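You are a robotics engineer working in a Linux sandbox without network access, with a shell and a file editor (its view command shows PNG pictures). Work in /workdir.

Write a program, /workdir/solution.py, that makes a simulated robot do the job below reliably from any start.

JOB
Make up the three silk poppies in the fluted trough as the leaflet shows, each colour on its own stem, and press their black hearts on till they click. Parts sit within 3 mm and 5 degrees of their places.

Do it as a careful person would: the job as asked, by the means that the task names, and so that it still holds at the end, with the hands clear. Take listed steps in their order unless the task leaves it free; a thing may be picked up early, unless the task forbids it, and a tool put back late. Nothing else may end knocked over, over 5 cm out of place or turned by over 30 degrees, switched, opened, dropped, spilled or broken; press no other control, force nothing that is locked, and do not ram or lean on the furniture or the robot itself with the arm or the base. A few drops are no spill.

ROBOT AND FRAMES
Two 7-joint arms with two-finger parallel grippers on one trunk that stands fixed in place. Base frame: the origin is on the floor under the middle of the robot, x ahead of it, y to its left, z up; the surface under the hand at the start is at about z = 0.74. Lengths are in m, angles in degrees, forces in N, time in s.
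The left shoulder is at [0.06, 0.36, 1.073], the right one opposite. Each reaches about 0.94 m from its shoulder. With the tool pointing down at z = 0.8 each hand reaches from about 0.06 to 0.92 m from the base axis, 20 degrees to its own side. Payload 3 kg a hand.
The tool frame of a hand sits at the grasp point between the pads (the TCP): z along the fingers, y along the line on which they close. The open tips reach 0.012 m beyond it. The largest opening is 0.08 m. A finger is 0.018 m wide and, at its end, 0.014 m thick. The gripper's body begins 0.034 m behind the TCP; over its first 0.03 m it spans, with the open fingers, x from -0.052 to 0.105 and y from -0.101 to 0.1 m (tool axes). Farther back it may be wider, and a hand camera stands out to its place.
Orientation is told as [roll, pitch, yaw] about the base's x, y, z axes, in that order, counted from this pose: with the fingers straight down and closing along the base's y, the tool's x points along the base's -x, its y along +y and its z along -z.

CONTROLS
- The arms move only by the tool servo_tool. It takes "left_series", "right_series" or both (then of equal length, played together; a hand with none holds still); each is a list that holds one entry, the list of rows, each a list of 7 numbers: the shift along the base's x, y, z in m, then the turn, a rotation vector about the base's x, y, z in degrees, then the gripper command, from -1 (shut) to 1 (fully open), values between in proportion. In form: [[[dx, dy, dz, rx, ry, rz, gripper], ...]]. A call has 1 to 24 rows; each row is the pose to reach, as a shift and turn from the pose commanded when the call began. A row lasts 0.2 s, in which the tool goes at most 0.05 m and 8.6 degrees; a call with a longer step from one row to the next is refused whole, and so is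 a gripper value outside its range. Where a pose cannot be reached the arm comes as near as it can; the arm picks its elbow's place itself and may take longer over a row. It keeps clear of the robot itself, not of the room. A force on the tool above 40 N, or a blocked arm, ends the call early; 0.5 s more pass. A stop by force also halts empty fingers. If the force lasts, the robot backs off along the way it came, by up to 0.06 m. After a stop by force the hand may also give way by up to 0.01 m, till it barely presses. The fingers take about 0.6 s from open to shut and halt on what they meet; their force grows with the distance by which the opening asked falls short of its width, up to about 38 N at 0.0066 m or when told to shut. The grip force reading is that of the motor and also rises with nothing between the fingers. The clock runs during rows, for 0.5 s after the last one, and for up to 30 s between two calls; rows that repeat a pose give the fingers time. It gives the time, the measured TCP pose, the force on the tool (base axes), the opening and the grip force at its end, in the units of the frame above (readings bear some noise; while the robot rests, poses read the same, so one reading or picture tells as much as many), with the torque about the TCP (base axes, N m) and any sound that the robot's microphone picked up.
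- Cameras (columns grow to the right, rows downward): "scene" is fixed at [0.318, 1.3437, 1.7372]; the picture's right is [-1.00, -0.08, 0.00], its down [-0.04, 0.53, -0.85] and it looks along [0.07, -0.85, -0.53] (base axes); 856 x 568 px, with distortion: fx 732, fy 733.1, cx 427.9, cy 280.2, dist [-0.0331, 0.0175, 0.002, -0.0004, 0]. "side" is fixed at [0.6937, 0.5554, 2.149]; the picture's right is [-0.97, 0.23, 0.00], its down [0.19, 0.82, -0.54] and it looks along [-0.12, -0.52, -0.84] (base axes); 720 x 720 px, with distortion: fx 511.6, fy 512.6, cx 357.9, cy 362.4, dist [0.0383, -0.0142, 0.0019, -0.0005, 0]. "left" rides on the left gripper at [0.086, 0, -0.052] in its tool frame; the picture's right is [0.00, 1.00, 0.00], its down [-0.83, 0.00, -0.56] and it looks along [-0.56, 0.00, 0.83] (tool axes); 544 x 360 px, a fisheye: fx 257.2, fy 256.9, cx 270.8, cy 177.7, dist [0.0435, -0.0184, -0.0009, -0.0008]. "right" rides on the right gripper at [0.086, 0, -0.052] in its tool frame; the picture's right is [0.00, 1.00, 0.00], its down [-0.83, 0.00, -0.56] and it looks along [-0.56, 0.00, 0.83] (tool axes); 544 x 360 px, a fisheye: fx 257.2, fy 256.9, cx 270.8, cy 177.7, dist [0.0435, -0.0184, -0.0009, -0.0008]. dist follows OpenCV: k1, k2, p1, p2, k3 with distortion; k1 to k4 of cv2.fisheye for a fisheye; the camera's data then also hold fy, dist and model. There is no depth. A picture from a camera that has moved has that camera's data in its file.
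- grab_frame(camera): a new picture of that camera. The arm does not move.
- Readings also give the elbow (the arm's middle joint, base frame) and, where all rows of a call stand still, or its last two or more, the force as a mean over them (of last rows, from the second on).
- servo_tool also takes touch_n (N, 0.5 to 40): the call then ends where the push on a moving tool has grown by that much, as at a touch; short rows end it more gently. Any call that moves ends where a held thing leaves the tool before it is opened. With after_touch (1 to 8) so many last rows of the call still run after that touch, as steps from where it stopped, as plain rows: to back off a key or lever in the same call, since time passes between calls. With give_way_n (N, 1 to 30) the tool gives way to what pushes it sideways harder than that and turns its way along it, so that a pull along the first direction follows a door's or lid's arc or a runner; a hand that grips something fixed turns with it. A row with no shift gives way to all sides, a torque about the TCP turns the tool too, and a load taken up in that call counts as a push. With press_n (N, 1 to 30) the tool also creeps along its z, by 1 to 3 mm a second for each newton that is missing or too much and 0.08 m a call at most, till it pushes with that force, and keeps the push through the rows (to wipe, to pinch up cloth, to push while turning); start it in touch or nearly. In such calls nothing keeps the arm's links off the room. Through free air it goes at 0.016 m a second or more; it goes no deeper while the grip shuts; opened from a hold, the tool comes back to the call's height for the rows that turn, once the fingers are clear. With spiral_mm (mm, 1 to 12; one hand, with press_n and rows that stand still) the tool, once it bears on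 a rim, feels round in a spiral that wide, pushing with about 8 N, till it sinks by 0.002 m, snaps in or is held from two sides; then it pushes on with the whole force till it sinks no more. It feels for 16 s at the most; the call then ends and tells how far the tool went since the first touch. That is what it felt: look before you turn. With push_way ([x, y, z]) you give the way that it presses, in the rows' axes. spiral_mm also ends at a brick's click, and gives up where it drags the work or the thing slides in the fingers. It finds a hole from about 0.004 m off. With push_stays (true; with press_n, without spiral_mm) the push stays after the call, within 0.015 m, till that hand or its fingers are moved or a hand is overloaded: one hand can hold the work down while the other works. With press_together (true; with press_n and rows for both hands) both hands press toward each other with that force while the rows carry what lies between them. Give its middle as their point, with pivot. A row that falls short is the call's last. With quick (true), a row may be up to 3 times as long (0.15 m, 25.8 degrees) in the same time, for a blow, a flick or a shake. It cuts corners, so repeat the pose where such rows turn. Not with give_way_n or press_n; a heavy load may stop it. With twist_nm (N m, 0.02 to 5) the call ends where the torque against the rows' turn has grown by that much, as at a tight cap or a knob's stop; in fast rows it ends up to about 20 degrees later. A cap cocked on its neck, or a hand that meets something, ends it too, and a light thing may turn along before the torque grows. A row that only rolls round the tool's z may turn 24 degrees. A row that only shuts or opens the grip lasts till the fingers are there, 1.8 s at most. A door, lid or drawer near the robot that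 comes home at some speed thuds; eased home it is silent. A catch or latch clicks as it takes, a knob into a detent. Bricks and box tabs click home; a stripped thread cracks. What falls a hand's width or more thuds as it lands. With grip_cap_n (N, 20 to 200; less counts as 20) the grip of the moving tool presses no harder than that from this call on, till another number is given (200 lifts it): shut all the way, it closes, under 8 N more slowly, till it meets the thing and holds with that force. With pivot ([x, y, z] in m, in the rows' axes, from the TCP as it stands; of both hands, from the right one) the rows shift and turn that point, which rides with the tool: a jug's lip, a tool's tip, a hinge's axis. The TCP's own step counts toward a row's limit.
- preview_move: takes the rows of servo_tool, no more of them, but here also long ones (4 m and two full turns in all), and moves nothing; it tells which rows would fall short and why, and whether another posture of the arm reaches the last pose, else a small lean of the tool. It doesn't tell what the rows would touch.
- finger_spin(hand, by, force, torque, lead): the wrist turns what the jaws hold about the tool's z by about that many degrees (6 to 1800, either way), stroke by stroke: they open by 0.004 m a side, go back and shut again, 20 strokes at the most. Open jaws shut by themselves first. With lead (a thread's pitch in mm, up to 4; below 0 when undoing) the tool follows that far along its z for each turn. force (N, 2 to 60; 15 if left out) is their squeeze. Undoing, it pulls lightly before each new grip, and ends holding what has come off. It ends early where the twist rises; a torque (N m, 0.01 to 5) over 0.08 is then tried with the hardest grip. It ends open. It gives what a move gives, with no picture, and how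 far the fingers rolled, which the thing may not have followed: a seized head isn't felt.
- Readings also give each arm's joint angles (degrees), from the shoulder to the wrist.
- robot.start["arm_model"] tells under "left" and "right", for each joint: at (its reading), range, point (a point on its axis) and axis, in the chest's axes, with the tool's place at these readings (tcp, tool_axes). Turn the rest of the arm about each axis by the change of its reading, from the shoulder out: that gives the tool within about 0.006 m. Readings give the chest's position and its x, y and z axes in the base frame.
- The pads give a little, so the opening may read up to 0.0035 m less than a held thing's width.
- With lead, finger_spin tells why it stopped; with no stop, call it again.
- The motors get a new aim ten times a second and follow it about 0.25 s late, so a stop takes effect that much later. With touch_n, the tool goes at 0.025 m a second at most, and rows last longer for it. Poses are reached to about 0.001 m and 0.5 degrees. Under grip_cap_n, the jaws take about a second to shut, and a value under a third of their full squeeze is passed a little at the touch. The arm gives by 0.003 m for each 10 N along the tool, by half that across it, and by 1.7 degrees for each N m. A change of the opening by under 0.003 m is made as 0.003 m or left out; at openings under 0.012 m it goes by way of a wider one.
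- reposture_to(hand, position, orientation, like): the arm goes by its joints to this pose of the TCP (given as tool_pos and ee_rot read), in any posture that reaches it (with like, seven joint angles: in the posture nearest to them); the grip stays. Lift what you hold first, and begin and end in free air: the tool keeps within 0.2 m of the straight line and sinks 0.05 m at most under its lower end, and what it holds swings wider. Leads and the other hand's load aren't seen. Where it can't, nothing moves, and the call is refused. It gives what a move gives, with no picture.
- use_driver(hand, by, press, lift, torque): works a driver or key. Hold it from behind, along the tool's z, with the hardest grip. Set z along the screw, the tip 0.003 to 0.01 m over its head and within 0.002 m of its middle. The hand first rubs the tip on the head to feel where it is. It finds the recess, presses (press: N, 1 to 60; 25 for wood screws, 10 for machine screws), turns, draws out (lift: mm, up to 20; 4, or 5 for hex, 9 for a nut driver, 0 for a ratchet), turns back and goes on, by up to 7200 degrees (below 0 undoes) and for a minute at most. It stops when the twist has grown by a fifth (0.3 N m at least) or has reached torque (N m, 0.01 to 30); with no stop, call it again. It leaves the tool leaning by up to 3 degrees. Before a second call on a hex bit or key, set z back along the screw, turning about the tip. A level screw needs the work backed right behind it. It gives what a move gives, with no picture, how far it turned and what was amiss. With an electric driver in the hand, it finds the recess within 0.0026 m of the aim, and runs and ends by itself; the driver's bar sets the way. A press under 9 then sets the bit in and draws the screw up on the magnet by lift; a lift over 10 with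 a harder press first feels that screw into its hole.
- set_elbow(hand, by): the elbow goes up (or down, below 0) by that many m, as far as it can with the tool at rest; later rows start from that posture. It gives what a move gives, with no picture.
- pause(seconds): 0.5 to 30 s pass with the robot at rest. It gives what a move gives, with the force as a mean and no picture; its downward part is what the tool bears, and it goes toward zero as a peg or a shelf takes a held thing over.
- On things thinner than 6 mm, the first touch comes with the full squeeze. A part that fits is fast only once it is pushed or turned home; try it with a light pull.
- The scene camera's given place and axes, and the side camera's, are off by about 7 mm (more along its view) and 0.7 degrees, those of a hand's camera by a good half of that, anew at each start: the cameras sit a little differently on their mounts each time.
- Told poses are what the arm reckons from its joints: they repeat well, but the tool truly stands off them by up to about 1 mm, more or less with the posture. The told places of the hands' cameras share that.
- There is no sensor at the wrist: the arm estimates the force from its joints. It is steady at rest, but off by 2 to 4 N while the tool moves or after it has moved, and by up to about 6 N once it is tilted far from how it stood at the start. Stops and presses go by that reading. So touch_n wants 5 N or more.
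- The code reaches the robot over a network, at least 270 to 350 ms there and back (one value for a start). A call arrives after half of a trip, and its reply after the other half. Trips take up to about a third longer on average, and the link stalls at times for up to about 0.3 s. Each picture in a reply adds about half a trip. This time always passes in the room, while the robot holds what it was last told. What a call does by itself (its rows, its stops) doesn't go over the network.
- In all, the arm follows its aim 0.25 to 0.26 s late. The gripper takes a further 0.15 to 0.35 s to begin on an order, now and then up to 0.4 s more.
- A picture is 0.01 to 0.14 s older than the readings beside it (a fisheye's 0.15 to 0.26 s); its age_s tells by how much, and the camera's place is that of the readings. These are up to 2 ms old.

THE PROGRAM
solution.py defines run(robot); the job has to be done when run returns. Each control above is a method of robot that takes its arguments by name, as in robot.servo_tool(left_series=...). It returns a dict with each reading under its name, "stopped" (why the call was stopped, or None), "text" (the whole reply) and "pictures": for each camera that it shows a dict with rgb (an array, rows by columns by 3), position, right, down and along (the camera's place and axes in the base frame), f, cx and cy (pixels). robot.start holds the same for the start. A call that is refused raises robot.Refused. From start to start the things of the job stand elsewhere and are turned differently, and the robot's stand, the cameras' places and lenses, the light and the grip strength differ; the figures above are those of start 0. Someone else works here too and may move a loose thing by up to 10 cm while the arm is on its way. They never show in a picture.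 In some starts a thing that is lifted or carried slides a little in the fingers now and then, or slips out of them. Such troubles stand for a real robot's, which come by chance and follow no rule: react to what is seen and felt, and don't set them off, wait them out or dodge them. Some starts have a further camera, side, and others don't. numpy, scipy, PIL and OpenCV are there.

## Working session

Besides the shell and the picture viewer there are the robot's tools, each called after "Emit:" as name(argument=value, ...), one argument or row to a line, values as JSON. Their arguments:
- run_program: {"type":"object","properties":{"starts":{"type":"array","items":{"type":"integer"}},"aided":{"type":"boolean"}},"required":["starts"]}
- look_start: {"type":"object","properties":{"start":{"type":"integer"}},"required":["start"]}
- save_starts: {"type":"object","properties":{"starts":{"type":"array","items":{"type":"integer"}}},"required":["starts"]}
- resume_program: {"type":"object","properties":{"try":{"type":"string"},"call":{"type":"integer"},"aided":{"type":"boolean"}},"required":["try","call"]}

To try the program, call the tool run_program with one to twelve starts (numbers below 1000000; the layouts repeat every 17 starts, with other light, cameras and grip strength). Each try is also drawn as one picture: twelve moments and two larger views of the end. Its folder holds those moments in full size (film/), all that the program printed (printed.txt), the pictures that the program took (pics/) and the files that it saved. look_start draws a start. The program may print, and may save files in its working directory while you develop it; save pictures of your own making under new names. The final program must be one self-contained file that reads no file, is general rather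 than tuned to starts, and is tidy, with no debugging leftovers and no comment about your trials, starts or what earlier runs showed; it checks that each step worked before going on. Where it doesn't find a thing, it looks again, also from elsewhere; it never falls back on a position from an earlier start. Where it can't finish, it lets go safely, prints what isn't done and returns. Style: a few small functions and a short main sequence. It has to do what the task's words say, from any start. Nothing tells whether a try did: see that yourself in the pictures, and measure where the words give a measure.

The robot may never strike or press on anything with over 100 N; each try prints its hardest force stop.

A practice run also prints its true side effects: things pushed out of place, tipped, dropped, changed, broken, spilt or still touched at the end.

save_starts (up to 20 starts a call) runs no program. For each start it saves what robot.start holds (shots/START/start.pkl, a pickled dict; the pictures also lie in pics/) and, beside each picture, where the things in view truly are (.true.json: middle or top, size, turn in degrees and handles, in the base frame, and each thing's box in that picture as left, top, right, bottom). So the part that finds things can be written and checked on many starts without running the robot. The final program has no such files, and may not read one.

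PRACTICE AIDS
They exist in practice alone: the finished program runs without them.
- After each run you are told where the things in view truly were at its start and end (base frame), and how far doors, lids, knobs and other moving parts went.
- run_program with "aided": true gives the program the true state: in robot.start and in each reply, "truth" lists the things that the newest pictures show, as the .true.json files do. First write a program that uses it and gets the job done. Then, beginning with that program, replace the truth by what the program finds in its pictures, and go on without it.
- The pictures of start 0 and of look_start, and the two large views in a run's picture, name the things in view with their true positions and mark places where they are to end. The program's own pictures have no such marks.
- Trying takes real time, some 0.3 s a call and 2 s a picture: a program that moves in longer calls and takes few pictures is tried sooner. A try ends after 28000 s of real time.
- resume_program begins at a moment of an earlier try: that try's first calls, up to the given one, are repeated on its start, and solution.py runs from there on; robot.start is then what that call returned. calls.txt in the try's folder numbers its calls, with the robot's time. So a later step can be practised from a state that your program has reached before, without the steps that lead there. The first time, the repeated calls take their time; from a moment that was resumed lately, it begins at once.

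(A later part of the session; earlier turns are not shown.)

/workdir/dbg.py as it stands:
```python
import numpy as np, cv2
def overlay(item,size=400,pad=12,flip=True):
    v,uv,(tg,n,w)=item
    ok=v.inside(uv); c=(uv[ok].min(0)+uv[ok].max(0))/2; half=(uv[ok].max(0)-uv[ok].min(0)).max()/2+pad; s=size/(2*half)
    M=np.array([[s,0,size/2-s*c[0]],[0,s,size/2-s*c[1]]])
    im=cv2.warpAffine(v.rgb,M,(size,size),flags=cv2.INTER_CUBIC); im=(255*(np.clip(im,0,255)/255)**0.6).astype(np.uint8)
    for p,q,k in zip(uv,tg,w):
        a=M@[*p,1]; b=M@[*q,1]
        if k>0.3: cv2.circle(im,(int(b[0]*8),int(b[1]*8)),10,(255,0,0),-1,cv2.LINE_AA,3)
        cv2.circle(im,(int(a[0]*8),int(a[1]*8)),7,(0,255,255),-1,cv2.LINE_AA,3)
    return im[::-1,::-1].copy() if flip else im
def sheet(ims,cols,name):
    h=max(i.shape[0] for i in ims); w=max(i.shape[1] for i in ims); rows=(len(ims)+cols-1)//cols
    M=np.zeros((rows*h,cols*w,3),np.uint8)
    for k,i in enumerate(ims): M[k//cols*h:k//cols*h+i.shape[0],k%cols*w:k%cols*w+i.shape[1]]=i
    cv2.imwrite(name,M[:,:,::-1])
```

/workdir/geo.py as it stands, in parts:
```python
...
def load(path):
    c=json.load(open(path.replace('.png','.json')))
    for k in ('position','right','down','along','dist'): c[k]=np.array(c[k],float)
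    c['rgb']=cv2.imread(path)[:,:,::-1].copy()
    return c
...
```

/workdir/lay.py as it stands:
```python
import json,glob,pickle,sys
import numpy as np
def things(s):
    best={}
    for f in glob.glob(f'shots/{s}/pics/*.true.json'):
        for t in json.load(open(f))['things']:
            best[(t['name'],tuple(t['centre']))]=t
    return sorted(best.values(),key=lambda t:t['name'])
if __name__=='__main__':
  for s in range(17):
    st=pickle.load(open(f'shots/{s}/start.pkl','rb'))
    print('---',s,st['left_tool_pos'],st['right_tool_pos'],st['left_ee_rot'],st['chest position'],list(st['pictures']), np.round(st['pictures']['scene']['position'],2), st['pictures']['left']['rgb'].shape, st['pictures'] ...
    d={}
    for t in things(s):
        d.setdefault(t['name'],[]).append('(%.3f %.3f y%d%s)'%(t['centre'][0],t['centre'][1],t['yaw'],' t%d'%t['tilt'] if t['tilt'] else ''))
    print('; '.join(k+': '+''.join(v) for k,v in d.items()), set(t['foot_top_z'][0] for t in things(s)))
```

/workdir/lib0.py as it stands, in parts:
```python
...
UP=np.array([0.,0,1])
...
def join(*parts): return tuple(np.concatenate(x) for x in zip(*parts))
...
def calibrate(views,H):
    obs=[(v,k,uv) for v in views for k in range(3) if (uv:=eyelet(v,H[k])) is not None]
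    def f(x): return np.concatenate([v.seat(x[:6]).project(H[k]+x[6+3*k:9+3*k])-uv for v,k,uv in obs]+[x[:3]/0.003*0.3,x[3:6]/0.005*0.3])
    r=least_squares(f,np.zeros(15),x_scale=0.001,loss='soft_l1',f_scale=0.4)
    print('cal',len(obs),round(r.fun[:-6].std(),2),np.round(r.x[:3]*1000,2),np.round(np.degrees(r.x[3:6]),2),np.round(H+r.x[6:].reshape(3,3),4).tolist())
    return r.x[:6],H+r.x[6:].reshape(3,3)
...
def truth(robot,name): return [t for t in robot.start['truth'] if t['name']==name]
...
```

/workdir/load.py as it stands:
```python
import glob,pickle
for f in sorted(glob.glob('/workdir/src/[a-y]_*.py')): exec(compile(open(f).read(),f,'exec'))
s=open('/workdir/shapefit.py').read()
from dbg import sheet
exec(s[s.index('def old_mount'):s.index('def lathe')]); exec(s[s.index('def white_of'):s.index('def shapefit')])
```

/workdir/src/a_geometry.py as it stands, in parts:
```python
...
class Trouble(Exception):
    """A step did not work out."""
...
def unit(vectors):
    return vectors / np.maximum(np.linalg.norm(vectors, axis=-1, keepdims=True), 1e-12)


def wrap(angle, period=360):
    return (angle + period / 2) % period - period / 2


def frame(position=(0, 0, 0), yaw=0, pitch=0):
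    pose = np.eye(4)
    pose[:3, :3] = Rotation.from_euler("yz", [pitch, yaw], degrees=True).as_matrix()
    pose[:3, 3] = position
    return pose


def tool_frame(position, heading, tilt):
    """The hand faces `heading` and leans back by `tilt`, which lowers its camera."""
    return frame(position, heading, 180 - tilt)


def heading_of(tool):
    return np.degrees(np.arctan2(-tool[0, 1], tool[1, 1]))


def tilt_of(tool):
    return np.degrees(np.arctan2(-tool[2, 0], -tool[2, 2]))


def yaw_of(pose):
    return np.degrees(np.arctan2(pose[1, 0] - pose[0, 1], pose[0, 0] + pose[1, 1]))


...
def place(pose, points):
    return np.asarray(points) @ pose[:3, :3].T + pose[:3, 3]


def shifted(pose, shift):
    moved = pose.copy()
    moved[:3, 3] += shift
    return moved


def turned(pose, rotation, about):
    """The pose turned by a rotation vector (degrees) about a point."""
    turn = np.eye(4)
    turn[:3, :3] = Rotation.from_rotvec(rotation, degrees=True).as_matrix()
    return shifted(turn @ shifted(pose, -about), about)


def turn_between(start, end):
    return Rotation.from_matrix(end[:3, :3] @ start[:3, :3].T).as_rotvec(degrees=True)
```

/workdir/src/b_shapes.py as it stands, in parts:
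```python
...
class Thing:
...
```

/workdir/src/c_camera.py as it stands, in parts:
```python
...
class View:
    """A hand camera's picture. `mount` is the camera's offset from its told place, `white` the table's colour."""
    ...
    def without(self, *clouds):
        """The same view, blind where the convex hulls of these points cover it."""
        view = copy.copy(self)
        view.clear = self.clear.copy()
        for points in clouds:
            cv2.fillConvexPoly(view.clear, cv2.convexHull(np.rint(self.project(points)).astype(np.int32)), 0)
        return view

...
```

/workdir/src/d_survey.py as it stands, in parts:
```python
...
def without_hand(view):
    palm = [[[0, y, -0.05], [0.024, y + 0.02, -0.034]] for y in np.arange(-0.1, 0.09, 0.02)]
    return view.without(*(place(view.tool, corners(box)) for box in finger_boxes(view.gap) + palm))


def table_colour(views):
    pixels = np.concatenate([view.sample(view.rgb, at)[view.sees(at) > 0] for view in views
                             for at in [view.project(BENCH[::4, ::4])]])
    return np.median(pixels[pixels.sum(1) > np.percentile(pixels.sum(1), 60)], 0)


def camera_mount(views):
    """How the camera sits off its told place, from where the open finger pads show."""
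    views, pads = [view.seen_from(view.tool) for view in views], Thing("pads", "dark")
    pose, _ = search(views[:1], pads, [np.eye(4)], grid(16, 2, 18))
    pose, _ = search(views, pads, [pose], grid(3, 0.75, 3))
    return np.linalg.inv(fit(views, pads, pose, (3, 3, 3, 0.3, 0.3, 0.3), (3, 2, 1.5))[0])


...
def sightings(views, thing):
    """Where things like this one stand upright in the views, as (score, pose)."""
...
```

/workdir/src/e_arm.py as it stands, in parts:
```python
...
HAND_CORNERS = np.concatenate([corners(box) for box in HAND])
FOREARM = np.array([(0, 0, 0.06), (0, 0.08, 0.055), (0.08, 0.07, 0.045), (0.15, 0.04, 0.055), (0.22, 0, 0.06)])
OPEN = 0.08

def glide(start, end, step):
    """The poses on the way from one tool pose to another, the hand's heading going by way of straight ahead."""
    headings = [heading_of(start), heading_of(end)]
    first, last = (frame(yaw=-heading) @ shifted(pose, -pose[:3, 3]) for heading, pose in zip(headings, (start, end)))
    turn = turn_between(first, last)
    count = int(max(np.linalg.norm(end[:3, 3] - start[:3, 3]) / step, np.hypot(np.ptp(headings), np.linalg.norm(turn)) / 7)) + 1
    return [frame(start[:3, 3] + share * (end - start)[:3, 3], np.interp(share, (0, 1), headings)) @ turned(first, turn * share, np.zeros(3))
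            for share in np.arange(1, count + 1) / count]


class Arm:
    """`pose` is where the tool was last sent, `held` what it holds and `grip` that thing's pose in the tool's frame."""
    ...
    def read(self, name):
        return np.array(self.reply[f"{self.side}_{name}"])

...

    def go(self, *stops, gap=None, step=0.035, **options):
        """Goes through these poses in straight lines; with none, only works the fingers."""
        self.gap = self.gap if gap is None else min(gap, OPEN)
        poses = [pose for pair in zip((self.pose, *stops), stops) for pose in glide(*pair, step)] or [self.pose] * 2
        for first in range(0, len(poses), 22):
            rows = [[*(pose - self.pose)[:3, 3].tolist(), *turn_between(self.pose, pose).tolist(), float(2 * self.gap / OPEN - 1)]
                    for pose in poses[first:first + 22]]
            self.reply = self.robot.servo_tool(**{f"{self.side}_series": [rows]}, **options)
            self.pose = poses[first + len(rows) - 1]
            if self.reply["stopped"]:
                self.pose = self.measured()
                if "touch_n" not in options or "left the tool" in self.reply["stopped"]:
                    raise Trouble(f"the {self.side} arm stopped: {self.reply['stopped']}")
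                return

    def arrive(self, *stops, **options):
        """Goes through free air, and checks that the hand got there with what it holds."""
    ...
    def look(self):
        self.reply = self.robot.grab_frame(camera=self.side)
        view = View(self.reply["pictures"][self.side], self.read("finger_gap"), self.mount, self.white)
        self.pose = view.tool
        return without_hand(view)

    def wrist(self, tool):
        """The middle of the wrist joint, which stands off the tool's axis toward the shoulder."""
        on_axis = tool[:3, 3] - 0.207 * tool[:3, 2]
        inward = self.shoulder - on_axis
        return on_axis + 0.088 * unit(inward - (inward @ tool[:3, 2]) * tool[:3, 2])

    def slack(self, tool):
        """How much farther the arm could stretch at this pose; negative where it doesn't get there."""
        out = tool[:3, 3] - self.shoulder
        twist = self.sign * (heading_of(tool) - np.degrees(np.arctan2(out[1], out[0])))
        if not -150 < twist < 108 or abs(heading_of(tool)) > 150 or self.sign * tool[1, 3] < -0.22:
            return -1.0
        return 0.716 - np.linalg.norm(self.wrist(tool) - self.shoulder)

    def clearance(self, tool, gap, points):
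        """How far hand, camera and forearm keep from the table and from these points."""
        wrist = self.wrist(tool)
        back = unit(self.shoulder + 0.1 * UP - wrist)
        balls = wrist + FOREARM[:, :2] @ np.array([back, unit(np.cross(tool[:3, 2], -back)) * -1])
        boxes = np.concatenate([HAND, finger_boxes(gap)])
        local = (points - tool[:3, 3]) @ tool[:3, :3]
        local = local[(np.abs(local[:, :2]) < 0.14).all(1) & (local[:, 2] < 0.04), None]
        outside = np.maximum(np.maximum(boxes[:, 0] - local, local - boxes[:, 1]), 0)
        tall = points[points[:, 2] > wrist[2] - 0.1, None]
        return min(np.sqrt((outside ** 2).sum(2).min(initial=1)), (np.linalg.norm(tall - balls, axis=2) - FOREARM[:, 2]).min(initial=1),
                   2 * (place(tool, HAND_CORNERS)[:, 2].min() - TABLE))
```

```bash
cd /workdir && python3 - <<'E'
s=open('src/e_arm.py').read()
s=s.replace("unit(np.cross(tool[:3, 2], -back)) * -1])","unit(np.cross(tool[:3, 2], back))])")
s=s.replace("FOREARM = np.array([(0, 0, 0.06), (0, 0.08, 0.055), (0.08, 0.07, 0.045), (0.15, 0.04, 0.055), (0.22, 0, 0.06)])",
"FOREARM = np.array([(back, side * out, radius) for side in (1, -1) for back, out, radius in\n                    ((0, 0, 0.06), (0, 0.08, 0.055), (0.08, 0.07, 0.045), (0.15, 0.04, 0.055), (0.22, 0, 0.06))])")
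s=s.replace('''    def clearance(self''','''    def within(self, tool):
        """The pose, drawn in toward the shoulder as far as it takes to reach it."""
        inward = unit((self.shoulder - self.wrist(tool)) * [1, 1, 0])
        return shifted(tool, inward * np.clip(1.2 * (0.002 - self.slack(tool)), 0, 0.15))

    def clearance(self''')
s=s.replace('''    def wrist(self''','''    def calibrate(self, views):
        """Learns the camera's colours and true place from its first views, and returns them corrected."""
        self.white = table_colour(views)
        self.mount = camera_mount([View(view.picture, OPEN, self.mount, self.white) for view in views])
        return [without_hand(View(view.picture, OPEN, self.mount, self.white)) for view in views]

    def wrist(self''')
open('src/e_arm.py','w').write(s)
E
cat > src/f_bench.py <<'E'


# ---------------------------------------------------------------- what stands where

HOLE_TOP, HOLE_DEPTH = 0.0525, 0.0345
FLOWERS = [("medium stem", "blue", 0.085), ("long stem", "cream", 0.0), ("short stem", "red", -0.085)]
STEPS = ["stem", "leaves", "calyx", "ring", "cup", "heart"]
TURN = {"leaves": 25, "ring": 0, "cup": 0}                                            # against the trough
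CARRY = {"leaves": 0.04, "calyx": 0.024, "ring": 0.016, "cup": 0.011, "heart": 0.0045}  # down the tip, before letting go
SEAT = {"calyx": 0.027, "ring": 0.018, "cup": 0.013, "heart": 0.009}                    # under the stem's top
COLLAR = {"short stem": 0.0655, "medium stem": 0.0765, "long stem": 0.088}


class Flower:
    """`parts` are the things that are in place, the stem first; `along` is its hole's place in the trough."""

    def __init__(self, stem, colour, along):
        self.stem, self.colour, self.along, self.parts = stem, colour, along, []

    def __str__(self):
        return f"{self.colour} poppy"

    def needs(self, step):
        return self.stem if step == "stem" else step, self.colour if step in ("ring", "cup") else "black" if step == "heart" else "green"

    def top(self):
        return place(self.parts[0].pose, UP * self.parts[0].shape.height)

    def seat(self, kind):
        stem = self.parts[0]
        return place(stem.pose, UP * (COLLAR[stem.kind] if kind == "leaves" else stem.shape.height - SEAT[kind]))


class Bench:
    def __init__(self, robot):
        self.arms = [Arm(robot, "left"), Arm(robot, "right")]
        self.flowers = [Flower(*flower) for flower in FLOWERS]
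        self.trough, self.rack = Thing("trough", "cream"), Thing("rack", "cream")
        self.loose = [Thing(*flower.needs(step)) for step in STEPS for flower in self.flowers]

    def hole(self, along):
        return place(self.trough.pose, (along, 0, HOLE_TOP))

    def mounted(self):
        return [part for flower in self.flowers for part in flower.parts]

    def points(self, *skip):
        """Points on everything that could be in the way."""
        skip = [*skip, *(arm.held for arm in self.arms)]
        things = [self.trough, self.rack, *self.loose, *self.mounted()]
        return np.concatenate([np.full((1, 3), 9.0)] + [place(thing.pose, thing.shape.sparse) for thing in things
                                                       if thing.pose is not None and thing not in skip])

    def find_trough(self, tours):
        score, pose = max((sighting for views in tours for sighting in sightings(views, Thing("foam", "green"))),
                          key=lambda sighting: sighting[0], default=(0, None))
        if score < 0.35:
            raise Trouble("the trough is not to be seen")
        pose = frame((*pose[:2, 3], TABLE), wrap(yaw_of(pose) + 90, 180) - 90)
        if self.trough.pose is None or np.linalg.norm((pose - self.trough.pose)[:2, 3]) > 0.007:
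            for part in self.mounted():
                part.pose = pose @ np.linalg.inv(self.trough.pose) @ part.pose
            self.trough.pose = pose

    def find_loose(self, tours):
        """Gives each loose thing the best sighting of its kind that nothing else accounts for."""
        wanted = [thing for thing in self.loose if thing not in [arm.held for arm in self.arms]]
        for thing in wanted:
            thing.pose = None
        for _, alike in itertools.groupby(wanted, str):
            alike = list(alike)
            seen = [sighting for views in tours for sighting in sightings(views, alike[0])]
            for score, pose in sorted(seen, key=lambda sighting: -sighting[0]):
                middle = place(pose, UP * min(alike[0].shape.hold, alike[0].shape.height / 2)) if alike else None
                if alike and score > 0.45 and np.linalg.norm(self.points() - middle, axis=1).min() > 0.011:
                    alike.pop().pose = pose
            self.find_rack()

    def find_rack(self):
        """The rack is what the three stems first stand in."""
        feet = [thing.pose[:3, 3] for thing in self.loose if "stem" in thing.kind and thing.pose is not None]
        if self.rack.pose is None and len(feet) == 3:
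            row = max((a - b for a, b in itertools.combinations(feet, 2)), key=np.linalg.norm)
            self.rack.pose = frame((*np.mean(feet, 0)[:2], TABLE), np.degrees(np.arctan2(row[1], row[0])))

    def free_spots(self, part):
        """Bare places on the table between the arms, where a part can be set down for the other hand."""
        places = BENCH[::5, ::5].reshape(-1, 3)
        places = places[(places[:, 0] > 0.595) & (places[:, 0] < 0.72) & (np.abs(places[:, 1]) < 0.15)]
        free = np.minimum(cKDTree(self.points(part)[:, :2]).query(places[:, :2])[0], 0.085) - 0.1 * np.abs(places[:, 1])
        best = places[np.argmax(free)]
        other = np.argmax(free - (np.linalg.norm(places - best, axis=1) < 0.05))
        return [best, places[other]] if free[other] > 0.04 else [best]


def rest_pose(arm, y=0.4):
    return tool_frame((0.57, arm.sign * y, 1.02), 0, 12)


def travel(bench, arm, end, gap=None):
    """Takes the hand to a pose by the lowest way that keeps clear of everything."""
    start, points = arm.pose, bench.points()
    tree, opening = cKDTree(points), max(gap or 0, arm.read("finger_gap"))

    def clear(pose):
        room = arm.clearance(pose, opening, points) if arm.slack(pose) > -0.004 else -1
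        return min(room, tree.query(place(pose @ arm.grip, arm.held.shape.sparse))[0].min()) if arm.held else room

    def margin(route):
        poses = [pose for pair in zip([start, *route], route) for pose in glide(*pair, 0.015)]
        return min(clear(pose) - min(0.025, *(room + 0.2 * np.linalg.norm((pose - near)[:3, 3]) for near, room in ends)) for pose in poses)

    ends = [(pose, clear(pose) - 0.004) for pose in (start, end)]
    routes = [[end]] if np.linalg.norm((end - start)[:3, 3]) < 0.1 or min(start[2, 3], end[2, 3]) > 0.87 else []
    for back, height in itertools.product((0, 0.08, 0.16), np.arange(0.88, 1.17, 0.04)):
        over = [arm.within(shifted(pose, (-back * (pose[0, 3] > 0.64), 0, max(height - pose[2, 3], 0)))) for pose in (start, end)]
        routes.append([*over, end])
    route = next((route for route in routes if margin(route) > 0), None) or max(routes, key=margin)
    if margin(route) < -0.015:
        raise Trouble(f"the {arm.side} hand has no clear way")
    arm.arrive(*route, gap=gap)


def call_on(bench, arm):
    """Clears the way for this arm."""
    for other in bench.arms:
        if other is not arm and np.linalg.norm((other.pose - rest_pose(other))[:3, 3]) > 0.02:
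            travel(bench, other, rest_pose(other))


def without_held(view, arm):
    return view.without(place(view.tool @ arm.grip, arm.held.shape.sparse * [1.15, 1.15, 1])) if arm.held else view


def survey(bench, sideways=0.0):
    """Looks over the whole bench with both hands and finds the trough and everything loose."""
    tours = []
    for arm in bench.arms:
        call_on(bench, arm)
        views = []
        for y in (0.08, 0.24, 0.4):
            travel(bench, arm, rest_pose(arm, y + sideways), None if arm.held else OPEN)
            views.append(without_held(arm.look(), arm))
        tours.append(arm.calibrate(views) if arm.white is None else views)
    bench.find_trough(tours)
    bench.find_loose(tours)
E
cat > src/g_plan.py <<'E'


# ---------------------------------------------------------------- choosing a grip and a way

HOVER, ASIDE, ABOVE = 0.035, 0.035, 0.007
TILTS, NOTCH = np.arange(0, 36, 5), 4
HEADINGS = wrap(np.arange(0, 360, NOTCH))
ENOUGH = 2


class Site:
    """A place at which a thing is gripped or let go, with the height over it from which the hand looks."""

    def __init__(self, bench, thing, pose, hover=None, skip=(), along=None):
        self.thing, self.pose, self.along = thing, pose, along
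        self.hover = hover or (0.055 if "stem" in thing.kind else HOVER)
        self.gap = thing.shape.width + 0.016
        self.points = bench.points(thing, *skip)
        self.points = self.points[np.linalg.norm(self.points - pose[:3, 3], axis=1) < 0.45]

    def tool(self, heading, tilt):
        return tool_frame(place(self.pose, UP * self.thing.shape.hold) + UP * ABOVE, heading, tilt)

    def lookouts(self, arm, tool):
        return [arm.within(shifted(tool, UP * self.hover + side * ASIDE * tool[:3, 1])) for side in (1, -1)]

    def room(self, arm, tool):
        """How well the hand can work here like this: about the mm that it has to spare."""
        slack = min(arm.slack(tool), arm.slack(shifted(tool, UP * self.hover)))
        if slack < 0:
            return -99
        clear = min(arm.clearance(pose, self.gap, self.points) for pose in [tool, *self.lookouts(arm, tool)])
        out = tool[:2, 3] - arm.shoulder[:2]
        awkward = abs(tilt_of(tool) - 15) / 8 + abs(heading_of(tool) - np.degrees(np.arctan2(out[1], out[0]))) / 60
        return min(1000 * clear, 12 + 1000 * slack, 24) * (1 - awkward / 20)

    def rooms(self, arms):
        """The room for each arm, tilt and heading."""
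        return np.array([[[self.room(arm, self.tool(heading, tilt)) for heading in HEADINGS] for tilt in TILTS] for arm in arms])


def by_grip(rooms, yaw):
    """The rooms with the heading counted from a thing that is turned by `yaw`."""
    return np.roll(rooms, -int(round(yaw / NOTCH)), 2)


def grippable(thing):
    """What each way of facing the thing costs: leaves are taken between their blades."""
    off = np.abs(wrap(HEADINGS, 180)) * (thing.kind == "leaves")
    return np.where(off > 25, -99, -off / 10)


def goal_site(bench, flower, thing):
    if "stem" in thing.kind:
        return Site(bench, thing, frame(bench.hole(flower.along) - UP * HOLE_DEPTH), along=flower.along)
    pose = frame(flower.top() - UP * CARRY[thing.kind], yaw_of(bench.trough.pose) + TURN.get(thing.kind, 0))
    return Site(bench, thing, pose, HOVER + CARRY[thing.kind], flower.parts)


def way_stations(bench, flower, thing):
    """Where a thing can be left to be gripped anew: a stem in an empty hole, any other part on the table."""
    if "stem" not in thing.kind:
        return [Site(bench, thing, frame(spot)) for spot in bench.free_spots(thing)]
    return [goal_site(bench, other, thing) for other in bench.flowers if other is not flower and not other.parts]


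def ways(bench, flower, thing):
    """Each place and turn at which the thing may be let go, as (site, yaw, rooms by grip, how good the way on is)."""
    goal, spin = goal_site(bench, flower, thing), thing.shape.spin or NOTCH
    rooms = goal.rooms(bench.arms)
    found = [(goal, yaw, by_grip(rooms, yaw), 99) for yaw in yaw_of(goal.pose) + np.arange(0, 360, spin)]
    home = np.max([way[2] for way in found], 0) + grippable(thing)
    for station in way_stations(bench, flower, thing):
        rooms = station.rooms(bench.arms)
        found += [(station, yaw, by_grip(rooms, yaw), 0.45 * np.minimum(by_grip(rooms, yaw), home).max()) for yaw in HEADINGS]
    return goal, found


def choose_grip(bench, things, found):
    """Of these things, the one that is best taken, with the arm and the tool's pose for it."""
    onward = np.max([np.minimum(rooms, worth) + 0.1 * rooms for _, _, rooms, worth in found], 0)
    best = (ENOUGH, None)
    for thing in things:
        site, yaw = Site(bench, thing, thing.pose), yaw_of(thing.pose)
        here = by_grip(site.rooms(bench.arms), yaw) + grippable(thing)
        scores = np.minimum(here, onward) + 0.05 * (here + onward)
        arm, tilt, grip = np.unravel_index(scores.argmax(), scores.shape)
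        if scores.max() > best[0]:
            best = scores.max(), (site, bench.arms[arm], site.tool(HEADINGS[grip] + yaw, TILTS[tilt]))
    if best[1] is None:
        raise Trouble(f"there is no room to take the {things[0]} to its place")
    return best[1]


def choose_drop(arm, found):
    """The best place for what the arm holds, and the thing's pose there."""
    def score(way):
        room = way[0].room(arm, frame(way[0].pose[:3, 3], way[1]) @ np.linalg.inv(arm.grip))
        return min(room, way[3]) + 0.1 * room
    site, yaw, _, _ = best = max(found, key=score)
    if score(best) < ENOUGH:
        raise Trouble(f"there is no room to put the {arm.held} anywhere")
    return site, frame(site.pose[:3, 3], yaw)
E
cat > t.py <<'E'
from load import *
import time,sys
from lay import things
NAMES={'leaves':'leaf pair','calyx':'flower calyx','ring':'wide petal ring','cup':'small petal cup'}
def sim(s):
    class R: start=pickle.load(open(f'shots/{s}/start.pkl','rb'))
    b=Bench(R); T=things(s); t=[t for t in T if 'trough' in t['name']][0]; b.trough.pose=frame((*t['centre'][:2],TABLE),t['yaw'])
    rng=np.random.default_rng(s); T=[T[i] for i in rng.permutation(len(T))]
    for th in b.loose:
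        if th.kind=='heart': continue
        t=[t for t in T if t['name']==NAMES.get(th.kind,th.kind)][0]; T.remove(t); th.pose=frame((*t['centre'][:2],t['foot_top_z'][0]),t['yaw'])
    b.find_rack(); out=''; t0=time.time()
    for step in STEPS[:-1]:
        out+=' | '+step
        for f in b.flowers:
            for leg in range(3):
                c=[t for t in b.loose if (t.kind,t.colour)==f.needs(step)] if leg==0 else [th]
                try:
                    goal,found=ways(b,f,c[0]); site,arm,tool=choose_grip(b,c,found); th=site.thing
                    arm.held=th; arm.grip=np.linalg.inv(tool)@th.pose; to,pose=choose_drop(arm,found); t2=pose@np.linalg.inv(arm.grip); arm.held=None
                except Trouble as e: out+=' !!'+str(e)[:22]; th=c[0]; arm.held=None; to=goal; pose=goal.pose
                else: out+=('>' if leg else ' ')+'%s%d(%.0f,%.0f:%.0f,%.0f)'%(arm.side[0],round(tilt_of(tool)),heading_of(tool),heading_of(t2),site.room(arm,tool),to.room(arm,t2))
                th.pose=pose
                if to is goal: break
            b.loose.remove(th)
            if step!='stem': th.pose=frame(f.seat(th.kind),yaw_of(pose))
            f.parts.append(th)
    print(s,round(time.time()-t0),out,flush=True)
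for s in sys.argv[1:]: sim(int(s))
E
export OMP_NUM_THREADS=1 OPENBLAS_NUM_THREADS=1; (python3 t.py 0 1 10 12 > o1.txt 2>&1 &) ; python3 t.py 6 7 13 14 > o2.txt 2>&1; sleep 8; cat o1.txt o2.txt
```

```text
0 60  | stem l30(66,-36:18,22) l15(-6,-32:24,24) l15(-14,-28:24,24) | leaves l25(-45,-42:15,13) l25(-45,-26:8,22) l0(52,-22:8,18) | calyx r25(20,45:21,22) l15(-14,-31:24,24) l15(-13,-27:24,24) | ring r15(-10,49:23,23) r20(52,53:22,23) !!there is no room to ta | cup r15(12,69:24,23) r15(-9,41:24,24) r20(3,-59:23,21)
1 58  | stem l35(70,-32:15,13) l20(-6,-28:23,23) l15(-14,-24:24,24) | leaves l15(-12,-32:24,24)>r15(-28,-47:23,22) l20(-9,-47:23,23) l10(-87,-63:17,22) | calyx l15(-14,-32:24,24)>r15(32,44:24,23) l20(-4,-28:23,23) l15(-14,-24:24,24) | ring r15(2,56:24,23) r20(68,12:10,23) r25(118,-36:20,21) | cup r15(-1,72:24,23) r15(2,52:24,23) l20(-40,-104:23,22)
10 74  | stem l30(66,-36:18,22) l15(-6,-28:24,24) l15(-14,-44:24,24) | leaves l15(-19,-76:18,18) l15(-26,-100:23,23) !!there is no room to ta | calyx l15(-14,-69:24,23) l15(-6,-29:24,24) l20(-21,-45:23,23) | ring r15(-27,23:24,24) r15(75,39:19,24) r15(4,32:24,24)>l20(-60,-97:23,20) | cup r15(7,35:24,24) r15(26,51:22,23) r15(-6,32:24,24)>l20(-36,-65:23,22)
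12 81  | stem l30(66,-36:18,22) l15(-6,-32:24,24) l15(-14,-60:24,23) | leaves l15(-46,-81:23,21) l15(37,-85:23,23) l0(-87,-32:10,22)>l15(-8,-89:24,23) | calyx r15(39,18:24,24) l15(-5,-30:24,24) l15(-10,-62:24,23) | ring r15(20,62:23,23) r15(-35,-2:23,23) r15(86,28:22,24)>l25(-32,-82:22,21) | cup r15(-9,62:24,23) r15(12,54:24,23) r15(6,28:24,24)>l20(-32,-74:23,22)
6 71  | stem l30(66,-36:18,22) l15(-6,-28:24,24) l15(-14,-36:24,24) | leaves l15(4,-32:24,24)>r15(-32,114:23,22) l15(-95,-70:17,16) l25(-40,-42:8,21) | calyx r15(42,29:24,24) l15(-12,-31:24,24) l25(1,-35:19,22) | ring r15(-27,33:23,24) r25(101,13:21,22) r30(19,-39:21,11) | cup r15(-6,61:24,23) l15(-43,-11:24,24) r15(7,32:24,24)>l20(-32,-63:23,22)
7 80  | stem l30(66,-36:18,22) l15(-6,-32:24,24) l15(-14,-56:24,23) | leaves l15(26,-78:24,21) l10(-103,-106:19,19) l15(-16,-102:24,22) | calyx l15(-3,-79:24,23) l15(-27,-31:24,24) l15(-16,-59:24,23) | ring r15(32,41:23,24) r15(21,37:24,24) r15(73,24:22,24)>l25(-32,-91:22,21) | cup r15(-6,41:24,24) r15(2,29:24,24) r15(23,24:24,24)>l20(-32,-115:23,21)
13 56  | stem l30(66,-36:18,22) l15(-6,-28:24,24) l15(-14,-40:24,24) | leaves l25(-34,-69:12,14) l15(-20,-93:11,22) !!there is no room to ta | calyx r15(26,26:24,24) l15(-7,-30:24,24) l15(-11,-42:24,24) | ring r15(105,90:22,23) r15(31,22:23,24) r25(-6,-42:22,12) | cup r15(11,82:24,23) r15(-8,6:24,24) r30(-6,-46:22,12)
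14 74  | stem l30(66,-36:18,22) l15(-6,-32:24,24) l15(-14,-48:24,24) | leaves l15(7,-73:24,23) l15(-48,-77:23,23) l20(-16,-53:10,22) | calyx l15(-28,-70:24,23) l15(-5,-30:24,24) l25(-98,-46:18,22) | ring r15(-8,34:24,24) !!there is no room to ta r20(51,-58:22,17) | cup r15(16,74:24,23) r20(94,-6:21,23) r15(-26,-58:24,17)
```

```bash
cd /workdir && cp t.py simplan.py
python3 - <<'E'
s=open('src/e_arm.py').read()
s=s.replace('''def glide(start, end, step):
    """The poses on the way from one tool pose to another, the hand's heading going by way of straight ahead."""
    headings = [heading_of(start), heading_of(end)]
    first, last = (frame(yaw=-heading) @ shifted(pose, -pose[:3, 3]) for heading, pose in zip(headings, (start, end)))
    turn = turn_between(first, last)
    count = int(max(np.linalg.norm(end[:3, 3] - start[:3, 3]) / step, np.hypot(np.ptp(headings), np.linalg.norm(turn)) / 7)) + 1
    return [frame(start[:3, 3] + share * (end - start)[:3, 3], np.interp(share, (0, 1), headings)) @ turned(first, turn * share, np.zeros(3))
            for share in np.arange(1, count + 1) / count]


''','')
s=s.replace('''    def go(self''','''    def heading(self, tool):
        """The hand's heading, counted the way round that this arm's last joint can turn."""
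        return wrap(heading_of(tool) + 55 * self.sign) - 55 * self.sign

    def path(self, stops, step):
        """The poses on straight lines from here through these stops."""
        poses = []
        for start, end in zip((self.pose, *stops), stops):
            headings, shift = (self.heading(start), self.heading(end)), (end - start)[:3, 3]
            first, last = (frame(yaw=-heading) @ shifted(pose, -pose[:3, 3]) for heading, pose in zip(headings, (start, end)))
            turn = turn_between(first, last)
            count = int(max(np.linalg.norm(shift) / step, np.hypot(np.ptp(headings), np.linalg.norm(turn)) / 7)) + 1
            poses += [frame(start[:3, 3] + share * shift, np.interp(share, (0, 1), headings)) @ turned(first, turn * share, np.zeros(3))
                      for share in np.arange(1, count + 1) / count]
        return poses

    def go(self''')
s=s.replace("poses = [pose for pair in zip((self.pose, *stops), stops) for pose in glide(*pair, step)] or [self.pose] * 2","poses = self.path(stops, step) or [self.pose] * 2")
old=s[s.index("    def slack"):s.index("    def within")]
s=s.replace(old,'''    def twist(self, tool):
        """About where the last joint stands."""
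        out = tool[:2, 3] - self.shoulder[:2]
        return self.sign * (self.heading(tool) - np.degrees(np.arctan2(out[1], out[0])))

    def slack(self, tool):
        """How much farther the arm could stretch at this pose; negative where it doesn't get there."""
        if not -198 < self.twist(tool) < 108 or self.sign * tool[1, 3] < -0.22:
            return -1.0
        return 0.716 - np.linalg.norm(self.wrist(tool) - self.shoulder)

''')
open('src/e_arm.py','w').write(s)
s=open('src/f_bench.py').read()
s=s.replace('''        poses = [pose for pair in zip([start, *route], route) for pose in glide(*pair, 0.015)]
        return min(clear(pose) - min(0.025, *(room + 0.2 * np.linalg.norm((pose - near)[:3, 3]) for near, room in ends)) for pose in poses)''','''        return min(clear(pose) - min(0.025, *(room + 0.2 * np.linalg.norm((pose - near)[:3, 3]) for near, room in ends))
                   for pose in arm.path(route, 0.015))''')
open('src/f_bench.py','w').write(s)
E
cat > t.py <<'E'
from load import *
import load,sys
from lay import things
NAMES={'leaf pair':'leaves','flower calyx':'calyx','wide petal ring':'ring','small petal cup':'cup'}
for s in map(int,sys.argv[1:]):
    class R: start=pickle.load(open(f'shots/{s}/start.pkl','rb'))
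    b=Bench(R); T=things(s); t=[t for t in T if 'trough' in t['name']][0]; b.trough.pose=tr=frame((*t['centre'][:2],TABLE),t['yaw'])
    b.rack.pose=frame((0.86,0.248,TABLE),90)
    b.loose=[Thing(NAMES[t['name']],'x',frame((*t['centre'][:2],TABLE),t['yaw'])) for t in T if t['name'] in NAMES]
    def stems(on):
        for f in b.flowers:
            f.parts=[]
            if on: f.parts=[Thing(f.stem,'green',frame(b.hole(f.along)-UP*HOLE_DEPTH))]; f.parts.append(Thing('leaves','green',frame(f.seat('leaves'),yaw_of(tr)+25)))
    def best(th,tilts=range(0,36,5),rolls=(0,),dmax=25,look=True):
        site=Site(b,th,th.pose); o=(-99,)
        for a in b.arms:
            for h in range(0,360,5):
                if th.kind=='leaves' and abs(wrap(h-yaw_of(th.pose),180))>dmax: continue
                for t in tilts:
                    for r in rolls:
                        tool=site.tool(h,t); tool=turned(tool,r*frame(yaw=h)[:3,0],tool[:3,3])
                        if a.slack(tool)<0: continue
                        c=1000*min(a.clearance(p,site.gap,site.points) for p in [tool]+(site.lookouts(a,tool) if look else []))
                        o=max(o,(round(c),a.side[0],round(a.heading(tool)),t,r))
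        return ','.join(map(str,o)),o[0]
    for th in b.loose:
        stems(1); b.trough.pose=tr
        if th.pose[0,3]<0.74: continue
        r=best(th)
        if r[1]>=9: continue
        AT=range(-50,36,5)
        o=f'{s} {th.kind} {th.pose[:2,3]} base {r[0]} | high {best(th,AT)[0]} | nolook {best(th,AT,look=False)[0]} | d45 {best(th,AT,dmax=45)[0]} | roll {best(th,AT,(-10,0,10))[0]}'
        stems(0); o+=f' | nostem {best(th,AT)[0]}'
        b.trough.pose=shifted(tr,(-0.04,0,0)); stems(1); o+=f' | moved {best(th,AT)[0]} d45 {best(th,AT,dmax=45)[0]}'
        print(o,flush=True)
E
export OMP_NUM_THREADS=1 OPENBLAS_NUM_THREADS=1; (python3 t.py 0 1 2 3 4 5 6 7 8 > o1.txt 2>&1 &) ; python3 t.py 9 10 11 12 13 14 15 16 > o2.txt 2>&1; sleep 10; cat o1.txt o2.txt
```

```text
0 leaves [0.802 0.16 ] base 8,l,-50,30,0 | high 8,l,-50,30,0 | nolook 8,l,-40,25,0 | d45 13,l,-110,-5,0 | roll 10,l,-65,20,10 | nostem 8,l,-40,25,0 | moved 10,l,-40,25,0 d45 17,l,-20,15,0
0 leaves [0.851 0.37 ] base 8,l,50,0,0 | high 8,l,50,0,0 | nolook 8,l,50,0,0 | d45 20,l,70,5,0 | roll 16,l,50,-10,-10 | nostem 8,l,50,0,0 | moved 8,l,50,0,0 d45 20,l,70,5,0
0 ring [ 0.882 -0.156] base 0,r,65,35,0 | high 0,r,210,-20,0 | nolook 0,r,210,-20,0 | d45 0,r,210,-20,0 | roll 0,r,210,-20,10 | nostem 1,r,205,-20,0 | moved 0,r,195,-45,0 d45 0,r,195,-45,0
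2 leaves [0.8   0.159] base 8,l,-45,30,0 | high 8,l,-45,30,0 | nolook 8,l,-45,30,0 | d45 11,l,-105,0,0 | roll 11,l,-55,25,10 | nostem 8,l,-45,30,0 | moved 7,l,-55,25,0 d45 13,l,-105,-10,0
4 calyx [0.822 0.103] base 6,l,-80,20,0 | high 17,l,-170,-5,0 | nolook 17,l,-170,-5,0 | d45 17,l,-170,-5,0 | roll 17,l,-170,-5,0 | nostem 17,l,-170,-5,0 | moved 13,l,-175,-25,0 d45 13,l,-175,-25,0
5 leaves [0.808 0.081] base 0,l,-45,35,0 | high 0,l,-45,35,0 | nolook 1,l,-90,25,0 | d45 0,l,85,-5,0 | roll 0,l,-45,35,10 | nostem 0,l,-45,35,0 | moved 4,l,-45,5,0 d45 14,l,80,-35,0
5 ring [ 0.874 -0.193] base 2,r,15,35,0 | high 6,r,190,-40,0 | nolook 10,r,190,-40,0 | d45 6,r,190,-40,0 | roll 28,r,-90,-30,10 | nostem 42,r,140,-20,0 | moved 23,r,50,15,0 d45 23,r,50,15,0
10 leaves [0.877 0.026] base -99 | high -99 | nolook -99 | d45 0,l,-205,-40,0 | roll -99 | nostem -99 | moved -99 d45 -16,l,-210,-50,0
13 leaves [0.843 0.087] base 0,l,-70,35,0 | high 0,l,-70,35,0 | nolook 0,l,-70,35,0 | d45 0,l,45,35,0 | roll 1,l,80,-20,-10 | nostem 0,l,-70,35,0 | moved 0,l,-70,35,0 d45 0,l,-50,35,0
14 leaves [0.862 0.083] base 4,l,-20,20,0 | high 10,l,-195,-20,0 | nolook 14,l,-15,20,0 | d45 14,l,-190,-20,0 | roll 10,l,-195,-20,0 | nostem 14,l,-195,-20,0 | moved 7,l,-40,20,0 d45 7,l,-40,20,0
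14 ring [ 0.856 -0.151] base 0,r,80,35,0 | high 0,r,195,-45,0 | nolook 9,r,80,30,0 | d45 0,r,195,-45,0 | roll 4,r,50,20,10 | nostem 40,r,185,-10,0 | moved 26,r,75,20,0 d45 26,r,75,20,0
16 ring [ 0.88  -0.234] base 7,r,70,30,0 | high 10,r,185,-30,0 | nolook 14,r,165,-30,0 | d45 10,r,185,-30,0 | roll 17,r,180,-10,-10 | nostem 33,r,150,-15,0 | moved 19,r,55,20,0 d45 19,r,55,20,0
16 ring [ 0.846 -0.146] base 0,r,85,35,0 | high 0,r,210,-10,0 | nolook 0,r,210,-10,0 | d45 0,r,210,-10,0 | roll 1,r,150,-5,-10 | nostem 5,r,145,-10,0 | moved 0,r,200,-40,0 d45 0,r,200,-40,0
```

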